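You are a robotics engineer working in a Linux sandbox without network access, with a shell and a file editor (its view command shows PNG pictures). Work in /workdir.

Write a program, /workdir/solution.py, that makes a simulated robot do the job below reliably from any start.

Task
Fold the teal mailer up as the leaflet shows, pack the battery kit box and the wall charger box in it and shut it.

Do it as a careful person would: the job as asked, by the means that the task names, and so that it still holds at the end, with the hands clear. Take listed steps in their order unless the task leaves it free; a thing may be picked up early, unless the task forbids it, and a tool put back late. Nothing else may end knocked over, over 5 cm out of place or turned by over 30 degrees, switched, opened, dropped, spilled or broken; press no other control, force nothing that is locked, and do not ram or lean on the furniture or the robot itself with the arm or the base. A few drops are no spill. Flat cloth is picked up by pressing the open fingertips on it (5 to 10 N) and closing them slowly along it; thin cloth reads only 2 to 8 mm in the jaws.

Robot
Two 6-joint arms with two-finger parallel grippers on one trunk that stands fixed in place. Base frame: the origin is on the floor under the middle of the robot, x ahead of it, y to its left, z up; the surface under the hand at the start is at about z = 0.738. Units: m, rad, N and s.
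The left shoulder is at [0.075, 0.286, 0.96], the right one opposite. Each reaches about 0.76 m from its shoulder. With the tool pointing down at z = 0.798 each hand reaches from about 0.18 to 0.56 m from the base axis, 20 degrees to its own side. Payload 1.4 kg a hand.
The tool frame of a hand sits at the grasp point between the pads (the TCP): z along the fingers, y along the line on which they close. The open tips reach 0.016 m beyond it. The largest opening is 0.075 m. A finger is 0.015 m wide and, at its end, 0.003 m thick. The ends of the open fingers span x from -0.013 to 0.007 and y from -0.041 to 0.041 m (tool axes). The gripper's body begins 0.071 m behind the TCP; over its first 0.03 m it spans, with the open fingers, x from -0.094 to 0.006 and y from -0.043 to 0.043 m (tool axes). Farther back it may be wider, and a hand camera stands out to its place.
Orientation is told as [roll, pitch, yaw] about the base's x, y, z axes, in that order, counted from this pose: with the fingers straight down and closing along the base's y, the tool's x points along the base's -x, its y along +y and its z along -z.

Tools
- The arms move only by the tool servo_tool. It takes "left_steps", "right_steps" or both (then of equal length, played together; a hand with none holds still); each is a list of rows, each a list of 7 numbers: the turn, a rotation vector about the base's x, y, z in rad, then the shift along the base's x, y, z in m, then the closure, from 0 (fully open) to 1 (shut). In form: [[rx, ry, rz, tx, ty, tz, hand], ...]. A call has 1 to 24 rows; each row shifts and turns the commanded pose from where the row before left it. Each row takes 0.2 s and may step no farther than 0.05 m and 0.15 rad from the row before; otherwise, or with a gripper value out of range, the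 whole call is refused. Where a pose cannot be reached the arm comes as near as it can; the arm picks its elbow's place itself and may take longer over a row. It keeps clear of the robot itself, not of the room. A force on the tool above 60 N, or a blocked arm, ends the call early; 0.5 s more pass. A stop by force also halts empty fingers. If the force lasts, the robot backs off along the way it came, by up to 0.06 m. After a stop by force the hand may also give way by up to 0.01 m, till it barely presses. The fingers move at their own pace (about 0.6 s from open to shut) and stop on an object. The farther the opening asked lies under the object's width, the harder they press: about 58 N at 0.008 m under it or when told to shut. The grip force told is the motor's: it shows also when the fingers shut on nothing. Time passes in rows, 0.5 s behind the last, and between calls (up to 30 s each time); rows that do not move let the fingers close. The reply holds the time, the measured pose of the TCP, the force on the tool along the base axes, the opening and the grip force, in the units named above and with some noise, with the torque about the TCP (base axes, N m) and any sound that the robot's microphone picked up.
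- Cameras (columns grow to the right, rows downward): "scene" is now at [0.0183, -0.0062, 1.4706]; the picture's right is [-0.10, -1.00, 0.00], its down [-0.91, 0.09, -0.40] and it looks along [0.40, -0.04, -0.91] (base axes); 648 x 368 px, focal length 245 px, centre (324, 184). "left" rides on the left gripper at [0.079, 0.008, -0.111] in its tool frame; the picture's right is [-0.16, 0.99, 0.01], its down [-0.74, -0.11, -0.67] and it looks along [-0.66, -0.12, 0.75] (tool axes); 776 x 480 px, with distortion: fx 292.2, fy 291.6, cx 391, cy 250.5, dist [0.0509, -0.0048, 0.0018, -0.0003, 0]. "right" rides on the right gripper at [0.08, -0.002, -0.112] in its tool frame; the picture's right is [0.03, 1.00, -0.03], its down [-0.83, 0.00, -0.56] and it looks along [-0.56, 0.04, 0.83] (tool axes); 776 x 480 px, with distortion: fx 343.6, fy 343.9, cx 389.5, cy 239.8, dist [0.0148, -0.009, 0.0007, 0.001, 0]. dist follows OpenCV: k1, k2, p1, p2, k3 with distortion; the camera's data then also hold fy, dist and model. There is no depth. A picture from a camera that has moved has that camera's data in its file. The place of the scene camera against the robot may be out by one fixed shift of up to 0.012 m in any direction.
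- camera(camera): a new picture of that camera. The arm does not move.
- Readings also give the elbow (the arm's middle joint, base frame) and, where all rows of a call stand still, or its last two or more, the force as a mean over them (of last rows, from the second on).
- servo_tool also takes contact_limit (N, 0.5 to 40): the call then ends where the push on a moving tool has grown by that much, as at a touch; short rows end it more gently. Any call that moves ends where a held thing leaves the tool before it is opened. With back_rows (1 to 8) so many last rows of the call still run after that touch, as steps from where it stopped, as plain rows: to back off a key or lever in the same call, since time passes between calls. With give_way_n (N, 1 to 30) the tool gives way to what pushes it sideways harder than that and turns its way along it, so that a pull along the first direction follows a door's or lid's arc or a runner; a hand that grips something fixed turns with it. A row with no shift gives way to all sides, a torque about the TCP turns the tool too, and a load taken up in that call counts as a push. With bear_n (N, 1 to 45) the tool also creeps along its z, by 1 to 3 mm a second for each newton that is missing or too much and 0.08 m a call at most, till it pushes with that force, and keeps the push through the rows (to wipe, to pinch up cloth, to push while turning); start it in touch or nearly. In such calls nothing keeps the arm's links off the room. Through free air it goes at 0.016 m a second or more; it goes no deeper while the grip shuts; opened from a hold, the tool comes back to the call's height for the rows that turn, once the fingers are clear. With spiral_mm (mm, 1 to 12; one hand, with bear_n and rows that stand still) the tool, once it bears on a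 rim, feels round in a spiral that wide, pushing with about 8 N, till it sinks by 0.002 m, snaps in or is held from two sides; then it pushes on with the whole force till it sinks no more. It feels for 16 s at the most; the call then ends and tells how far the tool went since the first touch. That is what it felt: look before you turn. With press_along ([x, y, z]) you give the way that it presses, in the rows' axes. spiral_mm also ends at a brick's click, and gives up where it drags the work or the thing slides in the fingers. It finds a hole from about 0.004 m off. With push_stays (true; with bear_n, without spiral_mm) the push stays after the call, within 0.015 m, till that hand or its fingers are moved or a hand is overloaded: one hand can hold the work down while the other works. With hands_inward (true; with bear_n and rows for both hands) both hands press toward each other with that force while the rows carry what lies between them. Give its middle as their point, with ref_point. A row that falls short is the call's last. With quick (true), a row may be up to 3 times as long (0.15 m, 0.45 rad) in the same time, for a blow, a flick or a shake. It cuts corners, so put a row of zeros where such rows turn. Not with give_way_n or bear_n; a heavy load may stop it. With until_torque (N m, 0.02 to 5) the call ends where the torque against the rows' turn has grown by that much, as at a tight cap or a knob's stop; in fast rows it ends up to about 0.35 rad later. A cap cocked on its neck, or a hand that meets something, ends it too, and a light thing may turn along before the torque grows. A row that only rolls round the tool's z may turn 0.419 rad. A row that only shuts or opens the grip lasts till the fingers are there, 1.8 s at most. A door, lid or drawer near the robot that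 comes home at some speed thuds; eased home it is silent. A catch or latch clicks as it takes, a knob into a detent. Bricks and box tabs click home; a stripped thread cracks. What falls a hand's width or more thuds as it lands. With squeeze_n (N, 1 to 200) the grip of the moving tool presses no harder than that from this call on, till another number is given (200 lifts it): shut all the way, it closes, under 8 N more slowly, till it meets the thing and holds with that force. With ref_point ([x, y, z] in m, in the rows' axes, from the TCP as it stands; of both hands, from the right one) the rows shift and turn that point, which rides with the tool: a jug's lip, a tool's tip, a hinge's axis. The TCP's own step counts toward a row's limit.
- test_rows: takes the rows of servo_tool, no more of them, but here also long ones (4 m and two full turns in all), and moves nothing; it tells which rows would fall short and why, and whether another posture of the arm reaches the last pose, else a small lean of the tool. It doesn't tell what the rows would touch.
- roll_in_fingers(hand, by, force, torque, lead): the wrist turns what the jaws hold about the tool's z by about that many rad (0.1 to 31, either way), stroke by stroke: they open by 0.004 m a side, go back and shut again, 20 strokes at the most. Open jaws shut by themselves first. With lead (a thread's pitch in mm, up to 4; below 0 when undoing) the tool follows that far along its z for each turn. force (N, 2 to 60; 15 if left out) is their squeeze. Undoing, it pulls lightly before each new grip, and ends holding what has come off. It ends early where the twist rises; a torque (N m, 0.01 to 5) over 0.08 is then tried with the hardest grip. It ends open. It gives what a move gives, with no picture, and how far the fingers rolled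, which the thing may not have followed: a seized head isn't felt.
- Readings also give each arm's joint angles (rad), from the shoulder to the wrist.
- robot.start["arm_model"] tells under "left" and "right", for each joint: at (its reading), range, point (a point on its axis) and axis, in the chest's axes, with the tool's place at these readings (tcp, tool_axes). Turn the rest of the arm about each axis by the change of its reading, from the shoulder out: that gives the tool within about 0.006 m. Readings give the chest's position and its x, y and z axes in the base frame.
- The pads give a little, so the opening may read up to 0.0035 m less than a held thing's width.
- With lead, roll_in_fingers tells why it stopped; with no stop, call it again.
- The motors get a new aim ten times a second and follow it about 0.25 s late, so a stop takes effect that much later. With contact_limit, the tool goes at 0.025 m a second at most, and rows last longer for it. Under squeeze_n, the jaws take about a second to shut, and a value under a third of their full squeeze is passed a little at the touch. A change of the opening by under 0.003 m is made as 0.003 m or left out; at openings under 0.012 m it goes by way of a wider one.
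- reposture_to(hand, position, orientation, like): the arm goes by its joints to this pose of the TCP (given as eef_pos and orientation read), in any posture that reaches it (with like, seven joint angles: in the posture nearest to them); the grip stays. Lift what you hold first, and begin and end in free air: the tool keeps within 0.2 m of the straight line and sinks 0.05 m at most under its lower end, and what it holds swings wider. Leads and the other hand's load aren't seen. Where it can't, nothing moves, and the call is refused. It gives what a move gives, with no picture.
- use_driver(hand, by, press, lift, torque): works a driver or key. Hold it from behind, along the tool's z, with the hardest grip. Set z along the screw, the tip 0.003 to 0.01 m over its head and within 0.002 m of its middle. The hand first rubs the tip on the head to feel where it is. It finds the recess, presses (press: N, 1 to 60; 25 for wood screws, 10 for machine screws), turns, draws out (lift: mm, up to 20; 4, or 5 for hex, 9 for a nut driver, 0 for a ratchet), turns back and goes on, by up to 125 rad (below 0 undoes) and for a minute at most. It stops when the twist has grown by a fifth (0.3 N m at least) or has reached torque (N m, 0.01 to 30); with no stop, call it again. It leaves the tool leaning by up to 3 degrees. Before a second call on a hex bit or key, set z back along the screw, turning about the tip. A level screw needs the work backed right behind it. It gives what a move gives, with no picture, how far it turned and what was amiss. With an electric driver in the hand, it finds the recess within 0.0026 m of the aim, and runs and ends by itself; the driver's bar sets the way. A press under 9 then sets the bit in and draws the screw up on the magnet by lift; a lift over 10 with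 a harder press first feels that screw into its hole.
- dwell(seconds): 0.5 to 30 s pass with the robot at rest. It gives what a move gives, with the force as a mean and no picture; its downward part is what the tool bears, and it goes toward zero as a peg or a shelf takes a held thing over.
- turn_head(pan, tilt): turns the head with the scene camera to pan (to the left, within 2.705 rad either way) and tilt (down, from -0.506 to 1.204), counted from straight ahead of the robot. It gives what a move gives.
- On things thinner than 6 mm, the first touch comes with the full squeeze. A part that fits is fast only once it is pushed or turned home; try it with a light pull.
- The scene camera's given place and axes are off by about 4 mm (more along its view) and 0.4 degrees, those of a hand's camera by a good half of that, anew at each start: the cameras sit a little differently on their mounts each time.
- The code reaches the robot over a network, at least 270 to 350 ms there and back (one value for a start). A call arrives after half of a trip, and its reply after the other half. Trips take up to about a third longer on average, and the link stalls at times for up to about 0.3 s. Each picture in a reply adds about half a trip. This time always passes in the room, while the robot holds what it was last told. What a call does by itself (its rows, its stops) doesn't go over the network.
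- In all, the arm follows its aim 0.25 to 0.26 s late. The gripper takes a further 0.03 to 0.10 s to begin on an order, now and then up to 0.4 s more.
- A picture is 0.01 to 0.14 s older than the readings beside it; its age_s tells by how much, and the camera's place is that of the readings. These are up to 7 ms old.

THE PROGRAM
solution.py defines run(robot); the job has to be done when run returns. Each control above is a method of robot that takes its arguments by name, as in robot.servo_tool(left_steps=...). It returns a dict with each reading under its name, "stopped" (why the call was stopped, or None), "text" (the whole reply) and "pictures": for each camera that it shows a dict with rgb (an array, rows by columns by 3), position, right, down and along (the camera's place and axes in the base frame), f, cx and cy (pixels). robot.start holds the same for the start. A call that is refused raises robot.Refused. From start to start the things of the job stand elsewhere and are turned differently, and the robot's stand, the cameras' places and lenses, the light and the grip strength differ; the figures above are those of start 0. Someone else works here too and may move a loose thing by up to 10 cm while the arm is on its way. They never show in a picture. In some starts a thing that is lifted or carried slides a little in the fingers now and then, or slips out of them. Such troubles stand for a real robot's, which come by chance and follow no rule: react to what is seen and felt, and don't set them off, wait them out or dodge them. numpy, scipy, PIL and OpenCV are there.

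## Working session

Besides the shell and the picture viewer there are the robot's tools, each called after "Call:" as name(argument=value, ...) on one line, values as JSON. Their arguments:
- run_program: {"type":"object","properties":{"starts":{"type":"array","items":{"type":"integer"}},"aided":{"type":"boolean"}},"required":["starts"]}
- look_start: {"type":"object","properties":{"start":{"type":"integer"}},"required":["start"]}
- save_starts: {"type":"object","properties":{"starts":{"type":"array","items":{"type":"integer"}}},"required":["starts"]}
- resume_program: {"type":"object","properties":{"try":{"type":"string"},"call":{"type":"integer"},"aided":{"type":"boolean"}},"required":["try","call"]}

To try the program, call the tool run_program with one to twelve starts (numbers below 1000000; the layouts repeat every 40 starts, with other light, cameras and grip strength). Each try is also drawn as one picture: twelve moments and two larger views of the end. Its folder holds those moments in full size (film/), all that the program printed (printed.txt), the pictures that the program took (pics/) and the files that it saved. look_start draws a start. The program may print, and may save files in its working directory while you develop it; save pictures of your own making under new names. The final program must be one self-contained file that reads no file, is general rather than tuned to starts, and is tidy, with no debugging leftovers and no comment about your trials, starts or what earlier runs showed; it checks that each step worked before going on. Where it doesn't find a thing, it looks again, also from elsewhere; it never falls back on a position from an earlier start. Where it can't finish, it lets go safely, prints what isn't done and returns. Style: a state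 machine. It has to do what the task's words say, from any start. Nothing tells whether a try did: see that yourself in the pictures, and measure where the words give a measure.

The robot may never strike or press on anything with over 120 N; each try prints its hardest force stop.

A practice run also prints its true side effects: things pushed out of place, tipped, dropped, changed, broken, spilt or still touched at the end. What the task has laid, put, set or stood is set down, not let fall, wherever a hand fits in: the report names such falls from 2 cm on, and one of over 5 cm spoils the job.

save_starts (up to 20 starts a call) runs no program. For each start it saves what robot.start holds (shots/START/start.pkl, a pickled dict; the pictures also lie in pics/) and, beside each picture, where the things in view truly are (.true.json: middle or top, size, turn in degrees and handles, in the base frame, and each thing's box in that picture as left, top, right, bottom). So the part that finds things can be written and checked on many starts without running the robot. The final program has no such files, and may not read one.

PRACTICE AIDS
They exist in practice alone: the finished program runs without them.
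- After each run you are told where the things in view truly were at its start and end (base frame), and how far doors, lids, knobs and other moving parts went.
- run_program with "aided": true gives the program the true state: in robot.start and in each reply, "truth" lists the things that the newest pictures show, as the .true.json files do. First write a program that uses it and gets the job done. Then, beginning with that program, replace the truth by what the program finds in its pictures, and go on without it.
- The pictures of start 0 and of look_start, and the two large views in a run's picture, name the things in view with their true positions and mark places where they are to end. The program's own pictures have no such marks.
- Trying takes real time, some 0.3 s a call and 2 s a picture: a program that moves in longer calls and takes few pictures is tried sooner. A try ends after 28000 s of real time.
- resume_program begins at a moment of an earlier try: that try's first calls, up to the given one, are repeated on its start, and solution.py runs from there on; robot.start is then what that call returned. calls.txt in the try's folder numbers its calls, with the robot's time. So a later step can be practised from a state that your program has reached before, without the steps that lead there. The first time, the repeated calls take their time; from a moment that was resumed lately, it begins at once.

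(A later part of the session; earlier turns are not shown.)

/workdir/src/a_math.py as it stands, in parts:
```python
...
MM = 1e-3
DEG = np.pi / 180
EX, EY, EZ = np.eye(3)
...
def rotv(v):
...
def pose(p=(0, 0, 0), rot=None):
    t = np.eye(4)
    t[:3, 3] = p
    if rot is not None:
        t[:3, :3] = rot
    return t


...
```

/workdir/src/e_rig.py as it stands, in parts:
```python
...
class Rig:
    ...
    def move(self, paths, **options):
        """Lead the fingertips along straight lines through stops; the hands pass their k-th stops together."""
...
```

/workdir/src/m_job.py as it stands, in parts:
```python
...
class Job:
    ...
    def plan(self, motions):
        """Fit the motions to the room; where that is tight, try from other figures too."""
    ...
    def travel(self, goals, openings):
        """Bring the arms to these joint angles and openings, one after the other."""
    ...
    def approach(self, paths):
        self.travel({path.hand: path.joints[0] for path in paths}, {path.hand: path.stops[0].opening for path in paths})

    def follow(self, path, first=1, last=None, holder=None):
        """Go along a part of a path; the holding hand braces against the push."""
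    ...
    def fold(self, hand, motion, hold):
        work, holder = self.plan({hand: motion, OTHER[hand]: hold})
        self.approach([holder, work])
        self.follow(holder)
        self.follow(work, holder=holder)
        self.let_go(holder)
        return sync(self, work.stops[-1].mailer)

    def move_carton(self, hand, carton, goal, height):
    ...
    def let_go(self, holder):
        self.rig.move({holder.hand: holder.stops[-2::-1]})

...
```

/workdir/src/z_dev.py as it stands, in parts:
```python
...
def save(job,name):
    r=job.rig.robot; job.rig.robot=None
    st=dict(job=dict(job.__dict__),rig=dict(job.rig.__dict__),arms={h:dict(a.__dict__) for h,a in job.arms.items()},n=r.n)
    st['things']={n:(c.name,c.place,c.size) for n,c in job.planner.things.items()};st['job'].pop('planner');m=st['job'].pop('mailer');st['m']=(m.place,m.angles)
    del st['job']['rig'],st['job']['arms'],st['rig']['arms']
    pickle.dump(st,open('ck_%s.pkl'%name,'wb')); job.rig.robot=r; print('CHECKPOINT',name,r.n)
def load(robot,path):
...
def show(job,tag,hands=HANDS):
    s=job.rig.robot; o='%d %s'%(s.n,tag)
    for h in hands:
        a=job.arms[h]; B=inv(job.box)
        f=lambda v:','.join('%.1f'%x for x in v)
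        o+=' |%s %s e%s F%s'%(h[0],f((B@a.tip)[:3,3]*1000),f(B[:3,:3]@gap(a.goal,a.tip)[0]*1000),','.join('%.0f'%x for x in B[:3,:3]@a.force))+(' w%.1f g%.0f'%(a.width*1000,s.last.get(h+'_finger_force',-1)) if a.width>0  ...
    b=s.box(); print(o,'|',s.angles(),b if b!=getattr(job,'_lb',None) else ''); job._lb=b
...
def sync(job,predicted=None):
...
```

```bash
cd /workdir && cat src/c_vision.py src/z_dev.py; cat exp/e13.py exp/e16.py exp/e21.py; cat mk.sh dry.py tune.py ed.py
```

```text
# ---------------------------------------------------------------- pictures

def picture_pose(picture):
    axes = np.array([picture["right"], picture["down"], picture["along"]]).T
    return pose(picture["position"], Rotation.from_matrix(axes).as_matrix())


def sample(image, uv):
    uv = uv.astype(np.float32)
    return cv2.remap(image, uv[..., 0], uv[..., 1], cv2.INTER_LINEAR, borderMode=cv2.BORDER_REPLICATE)


class View:
    """One picture with its camera."""

    def __init__(self, name, picture):
        self.name = name
        self.rgb = np.asarray(picture["rgb"])
        self.size = np.array(self.rgb.shape[1::-1])
        self.focal = np.array([picture["f"], picture.get("fy", picture["f"])])
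        self.centre = np.array([picture["cx"], picture["cy"]]) - 0.5
        self.dist = np.array(picture.get("dist", np.zeros(5)), float)
        self.pose = picture_pose(picture)
        self.image = cv2.GaussianBlur(self.rgb.astype(np.float32), (0, 0), 0.6 if name == "scene" else 0.8)
        r, g, b = np.moveaxis(self.image, 2, 0)
        self.light = (r + g + b) / 3
        self.chroma = np.minimum(g, b) - r
        self.teal = self.chroma / (self.light + 20)

    def project(self, points, camera=None):
        camera = self.pose if camera is None else camera
        local = (points - camera[:3, 3]) @ camera[:3, :3]
        depth = np.maximum(local[..., 2], 1e-3)
        x, y = local[..., 0] / depth, local[..., 1] / depth
        r = np.minimum(x * x + y * y, 3.5)
        k1, k2, p1, p2, k3 = self.dist
        scale = 1 + r * (k1 + r * (k2 + r * k3)) + 2 * np.clip(p1 * y + p2 * x, -0.02, 0.02)
        return np.stack([x * scale + p2 * r, y * scale + p1 * r], -1) * self.focal + self.centre

    def rays(self, uv):
        matrix = np.array([[self.focal[0], 0, self.centre[0]], [0, self.focal[1], self.centre[1]], [0, 0, 1]])
        flat = cv2.undistortPoints(np.asarray(uv, float).reshape(-1, 1, 2), matrix, self.dist)[:, 0]
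        return np.c_[flat, np.ones(len(flat))] @ self.pose[:3, :3].T

    def on_level(self, uv, z):
        rays = self.rays(uv)
        return self.pose[:3, 3] + rays * ((z - self.pose[2, 3]) / np.minimum(rays[:, 2:], -1e-3))

    def holds(self, uv, border=2):
        return (uv > border).all(-1) & (uv < self.size - 1 - border).all(-1)


# The outline of the flat blank's left half in mm: x towards the lid, y to the left.
OUTLINE = [
    [(-135.5, 11), (-135.5, 104)], [(-133.3, 106), (-131, 141), (-117.7, 165.7), (-73, 165.7)],
    [(-67.5, 168), (-67.5, 177)], [(-63.5, 178), (-60.5, 249), (60.5, 249), (63.5, 178)],
    [(73, 165.7), (117.7, 165.7), (131, 141), (132.7, 115)],
    [(140, 107), (145, 117), (152, 127), (163, 137), (176, 146.5), (192, 155), (238, 155), (257, 96)],
    [(267, 90.5), (306, 90.5), (314, 89), (321, 84.5), (326, 78), (327.5, 70), (327.5, 0)]]
HALF_CARD = 1.5 * MM


def outline_points(step=4.0):
    points, normals = [], []
    for line in OUTLINE:
        for a, b in zip(np.array(line[:-1], float), np.array(line[1:], float)):
            count = int(np.linalg.norm(b - a) / step)
            along = unit(b - a)
            for u in (np.arange(count) + 0.5) / count:
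                x, y = (a + u * (b - a)) * MM
                for side in (1, -1):
                    points.append([x, side * y, HALF_CARD])
                    normals.append([-along[1], side * along[0], 0])
    return np.array(points), np.array(normals)


def search_blank(view, z):
    """The pose at which the flat blank's outline best matches the teal seen on the level z, and how well."""
    cell = 0.005
    xs, ys = np.arange(-0.2, 1.15, cell), np.arange(-0.8, 1.0, cell)
    grid = np.stack([*np.meshgrid(xs, ys, indexing="ij"), np.full((len(xs), len(ys)), z)], -1)
    uv = view.project(grid)
    teal = ((sample(view.teal, uv) > 0.15) & view.holds(uv)).astype(np.float32)
    points, normals = outline_points()
    best = (-1.0, None)
    for yaw in np.arange(-180, 180, 3) * DEG:
        kernel = np.zeros((145, 145), np.float32)
        for offset, sign in ((-0.012, 1), (-0.03, 1), (0.012, -2)):
            cells = np.round((points + offset * normals) @ rotv(yaw * EZ).T / cell).astype(int) + 72
            np.add.at(kernel, (cells[:, 0], cells[:, 1]), sign / (2 * len(points)))
        _, score, _, (j, i) = cv2.minMaxLoc(cv2.matchTemplate(teal, kernel, cv2.TM_CCORR))
        if score > best[0]:
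            best = (score, pose([xs[i + 72], ys[j + 72], z], rotv(yaw * EZ)))
    return best[1], best[0]


def camera_over_blank(view, camera, spread, reaches):
    """Refine a camera's pose in the flat blank's frame. Gives the pose, its covariance and the edge count."""
    points, normals = outline_points()
    x, count, info = np.zeros(6), 0, np.diag(spread ** -2.0)

    def moved(x):
        return camera @ pose(x[:3], rotv(x[3:]))

    for reach in reaches:
        now = moved(x)
        uv = view.project(points, now)
        across = unit(view.project(points + cross(normals, EZ) * MM, now) - uv)[:, ::-1] * [-1, 1]
        across *= np.sign(((view.project(points + normals * MM, now) - uv) * across).sum(1))[:, None]
        steps = np.arange(-reach - 4, reach + 4.1, 0.5)
        line = uv[:, None] + steps[:, None] * across[:, None]
        chroma, light, teal = (sample(a, line) for a in (view.chroma, view.light, view.teal))
        inside = view.holds(line)
        drop = (chroma[:, 6:-10] - chroma[:, 10:-6]) * (inside[:, :-16] & inside[:, 16:])
        drop *= (light[:, 16:] > 0.8 * light[:, :-16]) & (teal[:, :-16] > teal[:, 16:] + 0.15)
        best = (drop * np.exp(-0.5 * (steps[8:-8] / reach) ** 2)).argmax(1)
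        near = np.clip(best[:, None] + np.arange(-2, 3), 0, drop.shape[1] - 1)
        peak = np.take_along_axis(drop, near, 1)
        good = (peak[:, 2] > 6) & ((points - now[:3, 3]) @ now[:3, 2] > 0.03)
        if good.sum() < 20:
            return now, np.linalg.inv(info), 0
        peak = np.maximum(peak - 0.5 * peak[:, 2:3], 1e-6)
        found = (uv + ((peak * steps[8:-8][near]).sum(1) / peak.sum(1))[:, None] * across)[good]

        def misfit(x):
            return ((view.project(points[good], moved(x)) - found) * across[good]).sum(1)

        for _ in range(5):
            miss = misfit(x)
            slopes = np.array([(misfit(x + 1e-5 * e) - miss) / 1e-5 for e in np.eye(6)]).T
            scale = max(reach / 6, 0.7)
            weight = 1 / (scale ** 2 + miss ** 2)
            info = slopes.T @ (slopes * weight[:, None]) + np.diag(spread ** -2.0)
            x = x - np.linalg.solve(info, slopes.T @ (weight * miss) + x / spread ** 2)
        count = int((np.abs(misfit(x)) < 1.2).sum())
    return moved(x), np.linalg.inv(info), count


import pickle, time, os, traceback
np.set_printoptions(precision=1, suppress=True, linewidth=200)
SHORT={'front wall':'F','back wall':'B','lid':'lid','tuck flap':'tuck'}
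for _s in ('left','right'):
    for _a,_b in (('front ear','FE'),('back ear','BE'),('outer wall','O'),('wall top','T'),('inner wall','I'),('lid wing','W')): SHORT[_s+' '+_a]=_s[0]+_b
class Spy:
    def __init__(s, robot, n=0):
        s.r=robot; s.n=n; s.start=robot.start; s.Refused=robot.Refused; s.truth={}; s.log=[]; s.note(robot.start); s.last=robot.start
    def note(s, r):
        s.fresh=set()
        for t in r.get('truth') or []: s.truth[t['name']]=t; s.fresh.add(t['name']); t['n']=s.n
    def __getattr__(s, name):
        f=getattr(s.r,name)
        def g(**k):
            s.n+=1; r=f(**k); s.note(r); s.last=r
            for l in r['text'].split('\n'):
                if not any(l.startswith(p) for p in ('left_','right_','time_s','chest','head pan','left joints','right joints','taken')): print('   [%d] %s'%(s.n,l))
            return r
        return g
    def angles(s):
        o=[]; told=s.__dict__.setdefault('told',{})
        for a,b in SHORT.items():
            if 'teal mailer '+a in s.fresh and abs((v:=s.truth['teal mailer '+a]['now'])-told.get(b,0))>1.5: told[b]=v; o.append('%s=%.0f'%(b,v))
        return ' '.join(o)
    def box(s):
        t=s.truth.get('teal mailer'); return '' if t is None else '%s %s t%s'%(t['centre'],t['yaw'],t['tilt'])
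def save(job,name):
    r=job.rig.robot; job.rig.robot=None
    st=dict(job=dict(job.__dict__),rig=dict(job.rig.__dict__),arms={h:dict(a.__dict__) for h,a in job.arms.items()},n=r.n)
    st['things']={n:(c.name,c.place,c.size) for n,c in job.planner.things.items()};st['job'].pop('planner');m=st['job'].pop('mailer');st['m']=(m.place,m.angles)
    del st['job']['rig'],st['job']['arms'],st['rig']['arms']
    pickle.dump(st,open('ck_%s.pkl'%name,'wb')); job.rig.robot=r; print('CHECKPOINT',name,r.n)
def load(robot,path):
    st=pickle.load(open(path if path[0]=='/' else '/workdir/'+path,'rb'))
    class R0: start=pickle.load(open('/workdir/shots/0/start.pkl','rb'))
    job=Job(R0); job.__dict__.update(st['job']); job.rig.__dict__.update(st['rig'])
    for h,d in st['arms'].items(): job.arms[h].__dict__.update(d)
    job.mailer=Mailer(*st['m']) if 'm' in st else Mailer(job.box); job.planner.table=job.box[2,3]-HALF_CARD
    for a in job.arms.values():
        if 'grip' in a.__dict__: a.opening=75*(1-a.__dict__.pop('grip'))
    job.planner.things=st.get('things',{}) and {n:Carton(*c) for n,c in st['things'].items()}
    job.rig.robot=Spy(robot,st['n']) if robot else None
    if 'job' in getattr(robot,'__dict__',{}): robot.job=job
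    return job
def show(job,tag,hands=HANDS):
    s=job.rig.robot; o='%d %s'%(s.n,tag)
    for h in hands:
        a=job.arms[h]; B=inv(job.box)
        f=lambda v:','.join('%.1f'%x for x in v)
        o+=' |%s %s e%s F%s'%(h[0],f((B@a.tip)[:3,3]*1000),f(B[:3,:3]@gap(a.goal,a.tip)[0]*1000),','.join('%.0f'%x for x in B[:3,:3]@a.force))+(' w%.1f g%.0f'%(a.width*1000,s.last.get(h+'_finger_force',-1)) if a.width>0 else '')
    b=s.box(); print(o,'|',s.angles(),b if b!=getattr(job,'_lb',None) else ''); job._lb=b
def P(job,x,y,z,heading,tilt=0,roll=0): return job.box@pose(np.array([x,y,z])*MM,attitude(heading,tilt,roll))
def F(job,*f): return job.box[:3,:3]@np.array(f,float)
def joints(job,h):
    a=job.arms[h];r=job.rig.robot.last
    print('    dq',(a.q-a.aim_q+(a.lag_terms(a.q)*a.lag)[:,:2].sum(1))*1000,'tau',np.round(a.jacobian(a.q)[1].T@np.r_[r[h+'_force'],r[h+'_moment']],2).tolist())
TRUE={n:'teal mailer '+{'front':'front wall','back':'back wall','flap':'tuck flap'}.get(n,n.replace('wing','lid wing').replace('outer','outer wall').replace('inner','inner wall').replace('top','wall top')) for n in PANELS if n!='base'}
def true_mailer(S):
    m=Mailer(np.eye(4),{n:S.truth[t]['now'] for n,t in TRUE.items() if t in S.truth})
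    A,B=[],[]
    for n,c in (('base',(0,0)),('front',(-101,0)),('back',(101,0)),('lid',(200.5,0)),('left outer',(0,142.9)),('right outer',(0,-142.9)),('left top',(0,180.8)),('right top',(0,-180.8))):
        t=TRUE.get(n,'-')
        if t in S.fresh and (n!='lid' or TRUE['back'] in S.fresh) and ('top' not in n or TRUE[n.replace('top','outer')] in S.fresh): A.append(m.point(n,*c)); B.append(S.truth[t]['centre'])
    if 'teal mailer' in S.fresh:
        t=S.truth['teal mailer']; A.append(np.zeros(3)); B.append(t['centre'])
        if len(A)<3: return Mailer(pose(t['centre'],rotv((t['yaw']+90)*DEG*EZ)@rotv(t['tilt']*DEG*EY)),m.angles)
    if len(A)<3: return None
    A,B=np.array(A),np.array(B); a,b=A-A.mean(0),B-B.mean(0)
    R=Rotation.align_vectors(np.vstack([b,[0,0,0.01]]),np.vstack([a,[0,0,0.01]]))[0].as_matrix()
    if R[2,2]>np.cos(2*DEG): R=rotv(np.arctan2(cross(a,b)[:,2].sum(),(a*b)[:,:2].sum())*EZ)
    return Mailer(pose(B.mean(0)-R@A.mean(0),R),m.angles)
def sync(job,predicted=None):
    S=job.rig.robot; fresh=set(); pics=[]
    for c in ('left','right','scene'):
        v=job.rig.look(c); fresh|=S.fresh; pics.append((c,S.last['pictures'][c],v.pose))
    S.fresh=fresh
    m=true_mailer(job.rig.robot)
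    if m is None:
        print('no truth',job.rig.robot.fresh); job.mailer=predicted or job.mailer
    else:
        if not hasattr(job,'off'): job.off=job.box@inv(m.place)
        p=job.off@m.place
        if p[2,2]>0.9999: p[2,3]=job.box[2,3]; job.box=p
        job.mailer=Mailer(p,(predicted or job.mailer).angles|{n:a for n,a in m.angles.items() if TRUE[n] in job.rig.robot.fresh})
        from scipy.optimize import least_squares
        hid=[n for n in ('front','back','lid','left outer','right outer') if TRUE[n] not in fresh]
        cen=lambda n:(PANELS[n].corners.min(0)+PANELS[n].corners.max(0))[:2]/2/MM
        if hid:
            x0=np.array([job.mailer.angles[n] for n in hid])
            def f(x):
                k=job.mailer.bent(dict(zip(hid,x))); return np.r_[np.ravel([k.point(n,*cen(n))-apply(job.off,S.truth[TRUE[n]]['centre']) for n in TRUE if TRUE[n] in fresh])/MM,(x-x0)/100]
            x=least_squares(f,x0).x; job.mailer=job.mailer.bent(dict(zip(hid,x))); print('inferred',*['%s=%.0f'%(n,v) for n,v,v0 in zip(hid,x,x0) if abs(v-v0)>1.5],end=' ')
        pickle.dump(dict(pics=pics,place=p,angles=job.mailer.angles,fresh=[n for n in TRUE if TRUE[n] in fresh],balls=[a.balls(a.q,a.opening) for a in job.arms.values()],truth={n:S.truth[n] for n in fresh},off=job.off),open('sight_%03d.pkl'%S.n,'wb'))
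        print('sync',np.round(p[:3,3]*1000),'hd %.1f tilt %.1f'%(job.mailer.heading/DEG,np.arccos(min(1,p[2,2]))/DEG),job.rig.robot.angles())
    return job.mailer
def tell(best):
    w=best[0][0]
    print("plan", *["%s%s%s"%(p.hand[0], str(np.round(p.values).astype(int).tolist()).replace(' ',''), " ".join("%s%d@%d" % (n, l.max() / MM, l.argmax()) for n, l in zip("RMTDO", p.lacks.T) if l.max() > 0.002)) for p in best[0]], 'B%d@%d'%(w.between.max()/MM,w.between.argmax()),'c%.1f'%w.cost)
def adopt(job,n):
    job.rig.robot.n=n
    for h,a in job.arms.items():
        a.take(job.rig.robot.start); a.push=np.zeros(3); a.trim[:]=0; a.goal_q=a.q; a.opening=round(a.width/MM); a.aim=a.row_to(a.q)[0]; job.rig.fix_aim(h)
def go(job,h,tag,x,y,z,hd,t,roll,op=0,f=(0,0,0),side='left',speed=0.08,**o):
    S=job.rig.robot
    job.rig.move({h:[Stop(P(job,x,y,z,hd,t,roll),op,F(job,*f),pause=2,speed=speed)]},**o)
    if tag: show(job,tag+str([S.truth.get(TRUE[side+' '+n],{}).get('now') for n in ('outer','top','inner')]).replace(' ',''),[h])
def true_carton(job,name):
    t=job.rig.robot.truth[name]; p=job.off@pose(t['centre'],rotv(wrap(t['yaw'],180)*DEG*EZ)); p[2,3]-=t['size'][2]/2
    return Carton(name,p,np.array(t['size']))
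def run(robot):
    job=load(robot,'/workdir/runs/011_start35/ck_cal.pkl'); rig=job.rig
    m=sync(job)
    w,h=job.plan({'right':partial(tip_base,m),'left':partial(hold_down,m,'back',((95,8),(45,40)),((45,50),(15,25),(0,0)),opening=60,force=22)})
    job.approach([h,w]); job.follow(h); w.stops[10].tell=True; job.follow(w,holder=h)
    m=sync(job,w.stops[-1].mailer)
    w,h2=job.plan({'right':partial(raise_front,m),'left':partial(hold_down,m.lying(),'base',((15,20),(30,40)),((90,60),(35,13),(0,20)))})
    job.approach([w]); job.follow(w,1,8)
    job.let_go(h)
    job.approach([h2]); job.follow(h2); show(job,'down',[])
    job.follow(w,8,None,h2); job.let_go(h2)
    m=sync(job,w.stops[-1].mailer).lying(); save(job,'a')
    m=job.fold('right',partial(crease_back,m,100),partial(hold_down,m,'base',((10,20),(0,60)),((60,60),(25,20),(-10,30)))).lying(); save(job,'b')
    m=job.fold('right',partial(crease_back,m,147),partial(hold_down,m,'left inner',((0,15),(200,10)),((85,30),(35,12),(0,0)),opening=75,force=28)).lying(); save(job,'c')
    m=job.fold('right',partial(crease_front,m,145),partial(hold_down,m,'base',((30,20),(50,50)),((70,60),(35,13),(-10,20)))); save(job,'d')
def run(robot):
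    job=load(robot,'/workdir/runs/041_start35/ck_a.pkl'); rig=job.rig
    m=job.mailer
    H=lambda s:partial(hold_down,job.mailer,s+' inner',((0,15),(200,10)),((85,30),(35,12),(0,0)),opening=75,force=28)
    HB=lambda:partial(hold_down,job.mailer,'base',((-12,25),(25,30)),((45,60),(26,20),(12,30)))
    for h in ('right','left'):
        m=job.fold(h,partial(crease_back_ear,m,155),H(OTHER[h]))
        m=job.fold(h,partial(twist_front_ear,m,158),H(OTHER[h]))
    save(job,'a')
    m=job.fold('left',partial(stand_back,m),H('right')); save(job,'b')
    m=job.fold('left',partial(lift_side,m),HB()); save(job,'c')
    m=job.fold('left',partial(fold_side,m),HB()); save(job,'d')
def run(robot):
    job=load(robot,'/workdir/runs/057_start35/ck_c.pkl'); rig=job.rig; m=job.mailer
    T=job.planner.things
    HB=lambda:partial(hold_down,job.mailer,'base',((-12,25),(35,30)),((45,60),(26,20),(12,30)))
    m=job.fold('right',partial(fold_side,m),HB()); save(job,'a')
    def again(pick,hand):
        s=latch(m,hand,pick(12,8),pick(33,3)); return [s[-1],replace(s[-2],exact=True,tell=False)]+s[1:]
    p,=job.plan({'left':again}); job.approach([p]); job.follow(p); m=sync(job); save(job,'b')
    job.travel({'left':job.arms['left'].rest},{'left':0})
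    job.move_carton('right',T['wall charger box'],pose([0.31,-0.40,job.planner.table],rotv(50*DEG*EZ)),0.05)
    job.move_carton('right',T['wall charger box'],m.place@pose([0.004,-0.038,0.0015]),0.09); m=sync(job); save(job,'c')
    job.move_carton('right',T['battery kit box'],m.place@pose([0.004,0.033,0.0015]),0.09); m=sync(job); save(job,'d')
cat src/[a-y]_*.py src/z_dev.py $1 > solution.py; python3 -m py_compile solution.py
import sys,io,contextlib
exec(compile(open('solution.py').read(),'solution.py','exec'))
os.chdir('tmp')
class Fake:
    class Refused(Exception): pass
    def __init__(s): s.job=None; s.start=pickle.load(open('/workdir/shots/0/start.pkl','rb')); s.t=0; s.n=0; s.warn={}
    def reply(s):
        r=dict(stopped=None,text='time_s',pictures={})
        for h,a in s.job.arms.items():
            T=a.chain(a.goal_q)[0];r[h+'_eef_pos']=T[:3,3];r[h+'_orientation']=Rotation.from_matrix(T[:3,:3]@TOOL_DOWN).as_euler('xyz')
            r[h+'_joint angles']=np.insert(a.goal_q,2,0);r[h+'_force']=r[h+'_moment']=[0,0,0];r[h+'_width']=a.opening/1000
        return r
    def servo_tool(s,**k):
        for h in HANDS:
            for row in k.get(h+'_steps',[]):
                if np.linalg.norm(row[:3])>0.15 or np.linalg.norm(row[3:6])>0.05: print('!! REFUSED',s.job.rig.robot.n,np.linalg.norm(row[:3]),file=sys.stderr)
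        s.t+=0.9+0.2*len(k.get('left_steps',k.get('right_steps')))
        if s.warn: print('!!',s.job.rig.robot.n,s.warn,file=sys.stderr); s.warn={}
        return s.reply()
    def dwell(s,**k): return s.reply()
    turn_head=reposture_to=dwell
    def camera(s,camera):
        p=dict(s.start['pictures'][camera])
        if camera!='scene':
            a=s.job.arms[camera];T=a.chain(a.q)[0]@a.mount;p.update(position=T[:3,3],right=T[:3,0],down=T[:3,1],along=T[:3,2])
        return dict(text='taken',stopped=None,pictures={camera:p})
fk=Fake();_play=Rig.play;_row=Arm.row_to;Q={h:[] for h in HANDS}
def row(a,q,*x): Q[a.hand].append((q,a.opening));return _row(a,q,*x)
def play(rig,rows,**o):
    for i in range(max(1,*map(len,Q.values()))):
        B={h:a.balls(*(Q[h][i] if i<len(Q[h]) else (a.goal_q,a.opening))) for h,a in rig.arms.items()}
        c={'arms':ball_gap(*B.values())-0.005}
        for h in HANDS: c[h+' deck']=deck_gap(B[h])-0.017;c[h+' table']=(B[h][:,2]-B[h][:,3]).min()-fk.job.box[2,3]+0.009
        for h in HANDS: c[h+' mailer']=fk.job.mailer.gaps(B[h][len(FROM_TIP):]).min()+0.002 if not os.environ.get('NOM') else 1
        for k,v in c.items():
            if v<0: fk.warn[k]=min(fk.warn.get(k,0),round(v*1000))
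    for h in HANDS: Q[h].clear()
    return _play(rig,rows,**o)
Arm.row_to=row;Rig.play=play
out=io.StringIO()
try:
    with contextlib.redirect_stdout(out): run(fk)
finally:
    print('\n'.join([l for l in out.getvalue().split('\n') if 'miss' in l or l.startswith('plan')][:18]));print('dry time',round(fk.t),'calls',fk.job.rig.robot.n)
import sys; sys.path.insert(0,"/workdir")
from lib import *
job=load(None,'runs/011_start35/ck_cal.pkl')
def at(x=0.40,y=0.03,hd=0,**a): return Mailer(pose([x,y,0.747],rotv(hd*DEG*EZ)),{k.replace('_',' '):v for k,v in a.items()})
def tune(motions,n=4,sc=0.7):
    t=time.time(); r=[job.planner.fit(motions,sc*(k>0),15) for k in range(n)]
    tell(r[0]); b=min(r,key=lambda f:f[0][0].cost)
    if b is not r[0]: tell(b)
    return b[0]
def sub(f,a,b,n=1):
    import glob
    f=f if '/' in f else glob.glob('/workdir/src/%s_*.py'%f)[0]
    s=open(f).read(); assert a in s,(f,a); open(f,'w').write(s.replace(a,b) if n==0 else s.replace(a,b,n))
def cut(f,a,b,new=''):
    import glob
    f=f if '/' in f else glob.glob('/workdir/src/%s_*.py'%f)[0]
    s=open(f).read(); i=s.index(a); j=s.index(b,i+1) if b else len(s); open(f,'w').write(s[:i]+new+s[j:])
```

View /workdir/start0/pics/000_scene.png

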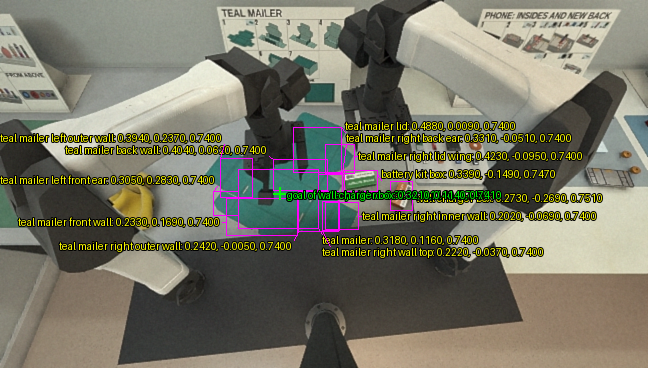

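```bash
cd /workdir && ls runs/058_start35 runs/058_start35/film tmp | head -120; cat runs/057_start35/printed.txt | cut -c1-220 | tail -70; cat runs/058_start35/printed.txt | cut -c1-220 | head -50; cat lib.py mont.py
```

```text
runs/058_start35:
calls.txt
ck_a.pkl
ck_b.pkl
film
film.png
pics
printed.txt
sight_267.pkl
sight_281.pkl
solution.py

runs/058_start35/film:
00_475s.png
01_501s.png
02_501s.png
03_531s.png
04_559s.png
05_586s.png
06_586s.png
07_619s.png
08_640s.png
09_670s.png
10_670s.png
11_705s.png

tmp:
cal.pkl
ck_a.pkl
ck_b.pkl
ck_c.pkl
ck_d.pkl
ck_ear.pkl
ck_left.pkl
ck_p.pkl
ck_q.pkl
ck_r.pkl
ck_right.pkl
m.png
m2.png
rect.py
t.py
plan l[12,18,33,55] r[-12,35,44,26,11] B0@0 c0.4
199 at |l 7.1,109.7,115.1 e-4.9,0.0,-1.5 F3,1,-1 | F=83 B=84 lFE=88 lBE=88 lO=80 lT=10 lI=17 rFE=85 rBE=87 [0.418, 0.029, 0.749] -91.0 t0
200 at |l 5.6,97.4,76.2 e-6.4,0.5,-5.0 F-0,2,3 w62.3 | lFE=93 lBE=94 lO=91 lT=25 lI=26 
201 at |l 7.7,98.2,27.2 e-4.3,0.5,-1.3 F-2,0,3 w24.1 | lFE=89 lBE=89 lO=89 lT=80 lI=82 
202 at |l 8.6,100.2,13.1 e-3.4,-4.8,0.1 F-2,0,2 w23.8 | lI=88 
203 at |l 8.5,104.7,12.8 e-3.5,-0.3,-0.2 F-2,1,3 w8.8 | lT=70 lI=110 
204 at |l 8.3,105.5,12.0 e-3.7,0.5,-0.9 F-1,1,2 w8.8 |  
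205 at |l 7.3,107.9,8.6 e-4.9,2.9,-4.5 F-6,-0,28 w8.8 |  
206 at |l 9.0,108.3,5.8 e-3.0,3.3,-7.2 F-8,-1,38 w8.8 | lT=78 lI=102 
   [207] heard: click, click
207 at |l 16.4,102.6,17.9 e4.4,-2.4,4.9 F-1,0,-2 w43.7 | F=87 B=87 
sync [414.  24. 747.] hd -0.7 tilt 0.0 rW=7
CHECKPOINT a 212
plan r[11]M3@2 B-264@0 c2.1
219 grip 13.0 |r -14.3,-286.3,2.8 e-0.1,1.4,-1.3 F-0,-0,1 w47.6 |  
226 down 13.4 |r -108.7,-446.6,3.2 e1.1,-1.0,-0.3 F-0,-1,0 w47.6 |  
inferred sync [414.  24. 747.] hd -0.8 tilt 0.0 
CHECKPOINT b 231
plan r[15,0] l[-13,33,43,25,4] B0@0 c0.3
sync [414.  24. 747.] hd -0.7 tilt 0.0 rI=5
CHECKPOINT c 246
plan r[12,18,33,55] l[-13,33,43,25,4] B0@0 c0.3
255 at |r 7.7,-108.5,114.8 e-4.1,1.2,-1.6 F-0,-1,-2 | rFE=89 rBE=89 rO=85 rT=7 rI=10 
256 at |r 11.8,-103.6,75.8 e-0.2,-6.7,-5.4 F-2,-4,3 w62.3 | rO=90 rT=28 rI=17 
257 at |r 11.2,-96.2,26.7 e-0.8,1.5,-1.8 F-1,-1,3 w24.5 | rT=99 rI=61 
258 at |r 12.6,-97.3,23.9 e0.6,7.7,10.9 F-6,-2,10 w24.8 |  
259 at |r 12.6,-98.1,23.8 e0.6,6.9,10.8 F-6,-5,12 w23.1 | rI=63 
260 at |r 12.5,-98.1,23.8 e0.5,6.9,10.8 F-7,-6,12 w22.7 | rT=96 rI=66 
261 at |r 11.3,-99.0,20.5 e-0.7,6.1,7.5 F-6,-4,32 w22.0 | rT=94 rI=70 
262 at |r 12.1,-98.9,21.2 e0.1,6.1,8.2 F-10,-5,46 w21.3 | rT=89 rI=75 
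263 at |r 16.5,-96.8,25.6 e4.5,8.2,12.6 F-2,-0,1 w43.7 | rO=88 rT=84 rI=66 
inferred back=89 lid=-3 sync [414.  25. 747.] hd -0.6 tilt 0.0 rFE=86 rO=51 rT=58 rI=44
CHECKPOINT d 268
plan r[12,18,32,55] l[-13,33,43,25,4] B0@0 c1.0
255 at |r 10.0,-106.8,117.7 e-1.8,2.9,1.3 F0,-1,-2 | F=88 B=88 lFE=90 lBE=90 lO=90 lT=79 lI=100 rBE=89 rO=85 rT=7 rI=10 rW=7 
256 at |r 13.3,-102.6,78.2 e1.4,-5.7,-2.9 F-2,-4,2 w62.3 g0 | rFE=90 rO=90 rT=27 rI=17 
257 at |r 13.3,-89.0,15.0 e1.3,1.1,-1.9 F-1,-2,2 w38.8 g1 | rT=99 rI=52 
258 at |r 13.1,-94.9,13.7 e1.1,10.1,1.7 F-3,-6,4 w25.9 g54 | rI=64 
259 at |r 13.1,-95.3,13.7 e1.1,9.7,1.7 F-3,-6,4 w25.5 g50 | rT=96 rI=67 
260 at |r 13.2,-97.5,10.7 e1.2,7.5,-0.3 F-9,-5,43 w23.8 g53 | rT=89 rI=76 
261 at |r 13.5,-98.1,10.8 e1.6,7.0,0.8 F-9,-5,44 w22.7 g48 | rT=85 rI=81 
262 at |r 14.4,-101.3,15.2 e2.4,3.7,2.2 F0,1,-2 w43.7 g1 | rO=89 rT=78 
inferred back=89 lid=-3 sync [414.  25. 747.] hd -0.6 tilt 0.0 rFE=86 rO=51 rT=57 rI=50
CHECKPOINT a 267
plan l[12,33] B-62@0 c0.0
   [273] stopped in row 8 (left hand): the held thing left the tool; the commanded pose is now the measured one
cut [('left', array([-1.7,  1. ,  1.9])), ('right', array([-0.1,  0.2, -1.9]))]
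274 at |l 6.8,105.9,5.5 e-5.2,0.9,-6.5 F-2,2,2 w8.8 g32 | lI=102 rBE=87 [0.417, 0.031, 0.749] -91.0 t0
275 at |l 5.4,107.7,3.2 e-6.6,2.7,-7.8 F2,-1,41 w8.8 g32 |  
276 at |l 8.1,110.9,3.1 e-3.7,5.8,-6.8 F-1,-2,40 w15.7 g1 | lT=95 lI=85 [0.417, 0.031, 0.752] -91.0 t2
277 at |l 8.9,104.0,12.7 e-3.1,-1.0,-0.3 F-0,-0,-2 w43.7 g0 |  [0.418, 0.031, 0.749] -91.0 t0
inferred sync [414.  26. 747.] hd -0.9 tilt 0.0 
CHECKPOINT b 281
plan r[11] B-505@3 c0.1
292 grip 14.1 |r -109.1,-448.0,7.0 e0.3,0.5,-1.2 F-2,1,1 w47.6 g14 |  
297 down 14.2 |r -97.7,-428.5,9.1 e0.5,0.8,1.6 F0,0,1 w47.6 g14 |  
plan r[34]M13@4 B-328@3 c8.8
Traceback (most recent call last):
  File "solution.py", line 1528, in run
    job.move_carton('right',T['wall charger box'],m.place@pose([0.004,-0.038,0.0015]),0.09); m=sync(job); save(job,'c')
    ~~~~~~~~~~~~~~~^^^^^^^^^^^^^^^^^^^^^^^^^^^^^^^^^^^^^^^^^^^^^^^^^^^^^^^^^^^^^^^^^^^^^^^^
  File "solution.py", line 1333, in move_carton
    path, = self.plan({hand: partial(shift_carton, self.mailer, carton, goal, height)})
            ~~~~~~~~~^^^^^^^^^^^^^^^^^^^^^^^^^^^^^^^^^^^^^^^^^^^^^^^^^^^^^^^^^^^^^^^^^^
  File "solution.py", line 1279, in plan
    raise Trouble("there is no room for a motion")
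<run_path>.Trouble: there is no room for a motion
import glob
for _f in sorted(glob.glob('/workdir/src/[a-z]_*.py')): exec(compile(open(_f).read(),_f,'exec'))
from mont import mont
import sys,cv2,numpy as np
def mont(files,out,cols=2,scale=1.0,label=True):
    ims=[]
    for f in files:
        im=cv2.imread(f) if isinstance(f,str) else f
        if scale!=1: im=cv2.resize(im,None,fx=scale,fy=scale,interpolation=cv2.INTER_AREA if scale<1 else cv2.INTER_CUBIC)
        if label and isinstance(f,str): cv2.putText(im,'/'.join(f.split('/')[-3:])[-40:],(3,12),0,0.4,(0,255,255),1)
        ims.append(im)
    h=max(i.shape[0] for i in ims);w=max(i.shape[1] for i in ims)
    rows=(len(ims)+cols-1)//cols
    M=np.zeros((rows*h,cols*w,3),np.uint8)
    for k,im in enumerate(ims):
        M[k//cols*h:k//cols*h+im.shape[0],k%cols*w:k%cols*w+im.shape[1]]=im
    cv2.imwrite(out,M)
if __name__=='__main__':
    mont(sys.argv[4:],sys.argv[1],int(sys.argv[2]),float(sys.argv[3]))
```

```bash
cd /workdir && cat > exp/e22.py <<'E'
def run(robot):
    job=load(robot,'/workdir/runs/057_start35/ck_c.pkl'); rig=job.rig; m=job.mailer
    T=job.planner.things
    HB=lambda:partial(hold_down,job.mailer,'base',((-12,25),(35,30)),((45,60),(26,20),(12,30)))
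    w,h=job.plan({'right':partial(fold_side,m),'left':HB()})
    job.approach([h,w]); job.follow(h); job.follow(w,1,-6,h)
    arm=job.arms['right']; sq=w.stops[-7]
    for k in range(6):
        if arm.width<0.0105: break
        rig.move({'right':[replace(sq,opening=arm.width/MM+7,pause=1,speed=0.08),replace(sq,speed=0.08)]})
        show(job,'cycle',['right'])
    job.follow(w,-6,None,h); job.let_go(h); m=sync(job,w.stops[-1].mailer); save(job,'a')
    job.travel({'left':job.arms['left'].rest},{'left':0})
    job.move_carton('right',T['wall charger box'],pose([0.31,-0.40,job.planner.table],rotv(50*DEG*EZ)),0.05); m=sync(job); save(job,'b')
E
sh mk.sh exp/e22.py; NOM=1 python3 dry.py 2>&1 | tail; python3 - <<'E'
from lib import *
job=load(None,'runs/058_start35/ck_b.pkl')
for c in job.planner.things.values(): print(c.name,c.size*1000,c.place[:3,3]*1000,np.arctan2(c.place[1,0],c.place[0,0])/DEG)
E
```

```text
plan r[12,18,32,55] l[-13,33,43,25,4] B0@0 c1.0
plan r[11] B-505@3 c0.1
dry time 68 calls 279
battery kit box [99. 50. 17.] [ 616.3 -221.9  745. ] 20.13151373941278
wall charger box [86. 48. 27.] [ 300.  -420.   745.3] -10.0
```

Call:
resume_program(try="057_start35", call=246, aided=true)

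```text
start 35: the program ran to its end; ended at 684 s after 45 calls; force stops 0; side effects: none; picture: runs/059_start35/film.png
truly, at the start (base frame, m): teal mailer middle [0.415, 0.032, 0.749], turned -93.0 degrees; battery kit box middle [0.621, -0.221, 0.756], turned -160.0 degrees; teal mailer inside top [0.419, 0.032, 0.75], turned -93.0 degrees; wall charger box middle [0.401, -0.259, 0.761], turned 163.0 degrees; teal mailer right inner wall middle [0.403, -0.186, 0.749], turned to 0.0 degrees (shut 90.0, open 0.0); teal mailer right wall top middle [0.405, -0.148, 0.749], turned to 0.0 degrees (shut 90.0, open 0.0); teal mailer right front ear middle [0.308, -0.097, 0.749], turned to -0.0 degrees (shut 90.0, open 0.0); teal mailer right outer wall middle [0.407, -0.111, 0.749], turned to 0.0 degrees (shut 90.0, open 0.0); yellow cloth middle [0.463, 0.563, 0.766], its own corners [[0.547, 0.576, 0.753], [0.496, 0.514, 0.75], [0.377, 0.542, 0.748], [0.424, 0.676, 0.75]], 29% lying open; teal mailer left inner wall middle [0.428, 0.25, 0.749], turned to 0.0 degrees (shut 90.0, open 0.0); camera module middle [0.485, -0.385, 0.765], turned -106.0 degrees; teal mailer left wall top middle [0.426, 0.213, 0.749], turned to 0.0 degrees (shut 90.0, open 0.0); teal mailer left front ear middle [0.324, 0.173, 0.749], turned to -0.0 degrees (shut 90.0, open 0.0); teal mailer right back ear middle [0.507, -0.108, 0.749], turned to 0.0 degrees (shut 90.0, open 0.0); camera module middle [0.472, -0.432, 0.765], turned -106.0 degrees; teal mailer left outer wall middle [0.424, 0.175, 0.749], turned to 0.0 degrees (shut 90.0, open 0.0)
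truly, at the end (base frame, m): teal mailer middle [0.418, 0.029, 0.749], turned -91.0 degrees; battery kit box middle [0.62, -0.218, 0.756], turned -160.0 degrees; teal mailer inside top [0.422, 0.029, 0.75], turned -91.0 degrees; wall charger box middle [0.316, -0.393, 0.761], turned -130.0 degrees; camera module middle [0.472, -0.432, 0.765], turned -106.0 degrees; lens ring middle [0.455, -0.491, 0.763], turned -106.0 degrees; camera module middle [0.485, -0.385, 0.765], turned -106.0 degrees; vibration motor middle [0.524, -0.449, 0.765], turned -106.0 degrees; sim reader middle [0.509, -0.504, 0.765], turned -106.0 degrees; earpiece middle [0.538, -0.4, 0.765], turned -106.0 degrees; loudspeaker middle [0.493, -0.557, 0.764], turned -106.0 degrees; parts carrier middle [0.527, -0.486, 0.755], turned -106.0 degrees; yellow cloth middle [0.463, 0.563, 0.766], its own corners [[0.547, 0.576, 0.753], [0.496, 0.514, 0.75], [0.377, 0.542, 0.748], [0.424, 0.676, 0.75]], 29% lying open; charging port board middle [0.599, -0.459, 0.764], turned -106.0 degrees; phone battery pack middle [0.581, -0.519, 0.765], turned -106.0 degrees; logic board middle [0.612, -0.411, 0.765], turned -106.0 degrees
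truly, parts that move: teal mailer right inner wall turns from 90 (shut) to 0 (open) degrees: 0 at the start, 0 to 110.8 on the way, 87.4 at the end; teal mailer right wall top turns from 90 (shut) to 0 (open) degrees: 0 at the start, 0 to 99.4 on the way, 92.1 at the end; teal mailer right front ear turns from 90 (shut) to 0 (open) degrees: -0 at the start, -0 to 90 on the way, 89.6 at the end; teal mailer right outer wall turns from 90 (shut) to 0 (open) degrees: 0 at the start, 0 to 90.4 on the way, 89.6 at the end; teal mailer left inner wall turns from 90 (shut) to 0 (open) degrees: 0 at the start, 0 to 100.7 on the way, 100.7 at the end; teal mailer left wall top turns from 90 (shut) to 0 (open) degrees: 0 at the start, 0 to 78.8 on the way, 78.5 at the end; teal mailer left front ear turns from 90 (shut) to 0 (open) degrees: -0 at the start, -0 to 89.6 on the way, 89.6 at the end; teal mailer right back ear turns from 90 (shut) to 0 (open) degrees: 0 at the start, 0 to 90 on the way, 89.6 at the end
plan r[12,18,32,55] l[-13,33,43,25,4] B0@0 c1.0
253 at |r 8.4,-105.6,116.8 e-3.5,4.1,0.4 F-0,-1,-2 | F=88 lFE=90 lBE=90 lO=90 lT=79 lI=100 rFE=89 rBE=89 rO=86 rT=7 rI=10 rW=7 
254 at |r 13.7,-101.6,79.3 e1.7,-4.7,-1.8 F-2,-4,2 w62.3 g0 | rO=90 rT=26 rI=17 
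255 at |r 13.1,-88.6,14.7 e1.1,1.6,-2.2 F-1,-1,3 w39.5 g1 | B=88 rT=99 rI=51 
256 at |r 12.7,-94.9,13.0 e0.7,10.1,1.0 F-3,-6,3 w26.2 g53 | rI=64 
257 cycle |r 12.0,-98.1,11.0 e0.0,6.9,-1.0 F-3,-4,5 w19.2 g58 | rT=76 rI=93 
258 cycle |r 11.7,-103.2,9.7 e-0.3,1.8,-2.3 F-1,-1,4 w8.4 g58 | rT=69 rI=111 
259 at |r 11.0,-103.3,8.3 e-1.0,1.7,-3.7 F-1,-0,2 w8.8 g26 |  
   [260] heard: click, click
260 at |r 10.8,-105.0,4.0 e-1.2,-0.0,-7.0 F-2,1,38 w8.8 g26 | rT=82 rI=99 
261 at |r 11.1,-102.2,3.1 e-0.7,2.8,-6.9 F-1,3,39 w15.7 g0 | rT=92 rI=87 
262 at |r 12.2,-103.1,14.9 e0.2,1.9,1.9 F-0,0,-2 w43.7 g0 |  
sync [414.  25. 747.] hd -0.7 tilt 0.0 
CHECKPOINT a 267
plan r[11] B-505@3 c0.1
278 grip 13.7 |r -112.5,-446.8,8.3 e-0.8,-0.4,0.8 F1,-1,-1 w47.6 g14 |  
286 down 13.9 |r -98.6,-426.8,8.9 e1.5,0.2,1.4 F-0,2,3 w47.6 g14 |  
inferred lid=-2 sync [414.  25. 747.] hd -0.7 tilt 0.0 
CHECKPOINT b 291
```

```bash
cd /workdir && cat > exp/e23.py <<'E'
def run(robot):
    job=load(robot,'/workdir/runs/059_start35/ck_b.pkl'); rig=job.rig; m=job.mailer
    T=job.planner.things
    job.move_carton('right',T['wall charger box'],m.place@pose([0.002,-0.038,0.0015]),0.09); m=sync(job); save(job,'a')
    job.move_carton('right',T['battery kit box'],m.place@pose([0.002,0.033,0.0015]),0.09); m=sync(job); save(job,'b')
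    for h in ('right','left'):
        m=job.fold(h,partial(twist_wing,m),partial(hold_wall,m))
    save(job,'c')
    m=job.fold('left',partial(twist_flap,m),partial(hold_wall,m)); save(job,'d')
E
sh mk.sh exp/e23.py; NOM=1 python3 dry.py 2>&1 | tail -20; cat tmp/t.py
```

```text
plan r[23] B-344@3 c0.7
plan r[25] B-295@3 c0.2
plan r[3,222,50,20] l[-30,42,25] B0@0 c0.3
plan l[3,222,50,20] r[-33,42,33] B0@0 c1.7
plan l[-22,16,35,15] r[-46,50,29]M3@1 B3@0 c10.2
dry time 122 calls 354
exec(open('tune.py').read())
up=dict(front=84,back=84,left_front_ear=87,right_front_ear=87,left_back_ear=87,right_back_ear=87)
L=dict(left_outer=90,left_top=89,left_inner=91);R=dict(right_outer=90,right_top=89,right_inner=91)
for x,y,hd in ((0.41,0.03,0),(0.38,0.18,8)):
    print(x,y,hd)
    m=at(x,y,hd,**up,left_inner=14)
    HB=lambda m:partial(hold_down,m,'base',((-12,25),(35,30)),((45,60),(26,20),(12,30)))
    tune({'left':partial(fold_side,m),'right':HB(m)},1)
    m=at(x,y,hd,**up,**L,right_inner=14)
    tune({'right':partial(fold_side,m),'left':HB(m)},1)
    up2=up|dict(front=87,back=87)
    m=at(x,y,hd,**up2,**L,**R)
    tune({'left':partial(twist_wing,m),'right':partial(hold_wall,m)},1)
    m=m.bent({'left wing':55})
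    tune({'right':partial(twist_wing,m),'left':partial(hold_wall,m)},1)
    m=m.bent({'right wing':55})
    for h in HANDS: tune({h:partial(twist_flap,m),OTHER[h]:partial(hold_wall,m)},1)
    m=m.bent({'flap':58,'lid':5})
    tune({h:partial(lead_wings,m) for h in HANDS},1)
    m=m.bent({'lid':50,'left wing':89,'right wing':89})
    for h in HANDS: tune({h:partial(tuck_flap,m)},1)
```

```bash
cd /workdir && sed -i "s/job.fold('left',partial(twist_flap/job.fold('right',partial(twist_flap/" exp/e23.py && sh mk.sh exp/e23.py; NOM=1 python3 dry.py 2>&1 | tail -4
```

```text
plan r[3,222,50,20] l[-30,42,25] B0@0 c0.3
plan l[3,222,50,20] r[-33,42,33] B0@0 c1.7
plan r[-20,22,39,13] l[-36,48,34] B4@9 c4.9
dry time 124 calls 355
```

Call:
resume_program(try="059_start35", call=291, aided=true)

```text
start 35: the program ran to its end; ended at 851 s after 79 calls; force stops 0; side effects: none; picture: runs/060_start35/film.png
truly, at the start (base frame, m): teal mailer middle [0.415, 0.032, 0.749], turned -93.0 degrees; battery kit box middle [0.621, -0.221, 0.756], turned -160.0 degrees; teal mailer inside top [0.419, 0.032, 0.75], turned -93.0 degrees; wall charger box middle [0.401, -0.259, 0.761], turned 163.0 degrees; teal mailer right inner wall middle [0.403, -0.186, 0.749], turned to 0.0 degrees (shut 90.0, open 0.0); teal mailer right wall top middle [0.405, -0.148, 0.749], turned to 0.0 degrees (shut 90.0, open 0.0); teal mailer right front ear middle [0.308, -0.097, 0.749], turned to -0.0 degrees (shut 90.0, open 0.0); teal mailer right outer wall middle [0.407, -0.111, 0.749], turned to 0.0 degrees (shut 90.0, open 0.0); yellow cloth middle [0.463, 0.563, 0.766], its own corners [[0.547, 0.576, 0.753], [0.496, 0.514, 0.75], [0.377, 0.542, 0.748],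 [0.424, 0.676, 0.75]], 29% lying open; teal mailer left inner wall middle [0.428, 0.25, 0.749], turned to 0.0 degrees (shut 90.0, open 0.0); camera module middle [0.485, -0.385, 0.765], turned -106.0 degrees; teal mailer left wall top middle [0.426, 0.213, 0.749], turned to 0.0 degrees (shut 90.0, open 0.0); teal mailer left front ear middle [0.324, 0.173, 0.749], turned to -0.0 degrees (shut 90.0, open 0.0); teal mailer right back ear middle [0.507, -0.108, 0.749], turned to 0.0 degrees (shut 90.0, open 0.0); camera module middle [0.472, -0.432, 0.765], turned -106.0 degrees; teal mailer left outer wall middle [0.424, 0.175, 0.749], turned to 0.0 degrees (shut 90.0, open 0.0)
truly, at the end (base frame, m): teal mailer middle [0.418, 0.034, 0.749], turned -91.0 degrees; battery kit box middle [0.424, 0.067, 0.759], turned 179.0 degrees; teal mailer inside top [0.422, 0.034, 0.75], turned -91.0 degrees; wall charger box middle [0.426, -0.004, 0.764], turned 179.0 degrees; teal mailer left wall top middle [0.42, 0.14, 0.819], turned to 76.8 degrees (shut 90.0, open 0.0); teal mailer left front ear middle [0.383, 0.14, 0.782], turned to 89.6 degrees (shut 90.0, open 0.0); teal mailer left inner wall middle [0.42, 0.136, 0.785], turned to 102.4 degrees (shut 90.0, open 0.0); teal mailer left outer wall middle [0.42, 0.143, 0.783], turned to 89.7 degrees (shut 90.0, open 0.0); teal mailer left lid wing middle [0.469, 0.145, 0.884], turned to 55.5 degrees (shut 90.0, open 0.0); teal mailer tuck flap middle [0.492, 0.033, 0.978], turned to -1.4 degrees (shut 90.0, open 0.0); teal mailer front wall middle [0.351, 0.036, 0.783], turned to 89.4 degrees (shut 90.0, open 0.0); teal mailer right lid wing middle [0.464, -0.078, 0.885], turned to 55.6 degrees (shut 90.0, open 0.0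); teal mailer lid middle [0.488, 0.033, 0.883], turned to -1.4 degrees (shut 90.0, open 0.0); teal mailer back wall middle [0.485, 0.033, 0.783], turned to 89.2 degrees (shut 90.0, open 0.0); teal mailer right wall top middle [0.415, -0.071, 0.818], turned to 91.4 degrees (shut 90.0, open 0.0); teal mailer right inner wall middle [0.415, -0.067, 0.784], turned to 88.0 degrees (shut 90.0, open 0.0)
truly, parts that move: teal mailer right inner wall turns from 90 (shut) to 0 (open) degrees: 0 at the start, 0 to 110.8 on the way, 88 at the end; teal mailer right wall top turns from 90 (shut) to 0 (open) degrees: 0 at the start, 0 to 99.4 on the way, 91.4 at the end; teal mailer right front ear turns from 90 (shut) to 0 (open) degrees: -0 at the start, -0 to 90 on the way, 89.6 at the end; teal mailer right outer wall turns from 90 (shut) to 0 (open) degrees: 0 at the start, 0 to 90.4 on the way, 89.6 at the end; teal mailer left inner wall turns from 90 (shut) to 0 (open) degrees: 0 at the start, 0 to 102.6 on the way, 102.4 at the end; teal mailer left wall top turns from 90 (shut) to 0 (open) degrees: 0 at the start, 0 to 78.8 on the way, 76.8 at the end; teal mailer left front ear turns from 90 (shut) to 0 (open) degrees: -0 at the start, -0 to 89.7 on the way, 89.6 at the end; teal mailer right back ear turns from 90 (shut) to 0 (open) degrees: 0 at the start, 0 to 90 on the way, 89.6 at the end
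plan r[23] B-344@3 c0.7
298 grip 14.2 |r -98.7,-426.0,7.3 e1.5,0.7,-0.7 F-1,0,0 w47.6 g14 | rFE=90 rO=90 rT=92 
307 down 14.6 |r 2.3,-37.4,10.1 e0.6,0.7,-0.4 F0,1,2 w47.6 g15 | F=89 B=89 lFE=90 lBE=90 lO=90 lI=101 rBE=90 rI=87 
sync [414.  25. 747.] hd -0.7 tilt 0.0 lT=78 rW=7
CHECKPOINT a 312
plan r[24] B-297@3 c0.3
320 grip 10.2 |r 204.7,-243.8,0.3 e-0.0,0.6,-4.9 F-1,-0,1 w49.3 g10 |  
329 down 10.9 |r 2.8,33.3,7.1 e1.7,-0.2,-0.4 F-1,1,1 w49.3 g11 |  
sync [414.  25. 747.] hd -0.7 tilt 0.0 
CHECKPOINT b 334
plan r[3,222,50,20] l[-30,42,25] B0@0 c0.3
341 at |r 24.0,-81.8,152.1 e-1.9,2.8,-2.1 F-1,-2,-1 w2.1 g58 | rW=106 [0.419, 0.032, 0.749] -91.0 t0
inferred sync [414.  27. 747.] hd -1.2 tilt 0.0 rW=56
plan l[-2,222,50,20] r[-28,36,33] B2@0 c5.6
353 at |l 28.5,84.5,154.1 e-2.2,-0.1,-2.6 F-2,2,-2 w2.1 g58 | lid=-3 lW=107 [0.418, 0.032, 0.749] -91.0 t0
sync [414.  28. 747.] hd -0.5 tilt 0.0 lid=-1 lW=56
CHECKPOINT c 358
plan r[-20,22,41,12] l[-33,45,35] B3@9 c3.8
365 at |r 69.6,-41.9,187.4 e-2.5,-1.4,-0.1 F1,-0,1 | lI=103 [0.418, 0.034, 0.749] -91.0 t0
inferred sync [414.  30. 747.] hd -1.0 tilt 0.0 lT=77
CHECKPOINT d 370
```

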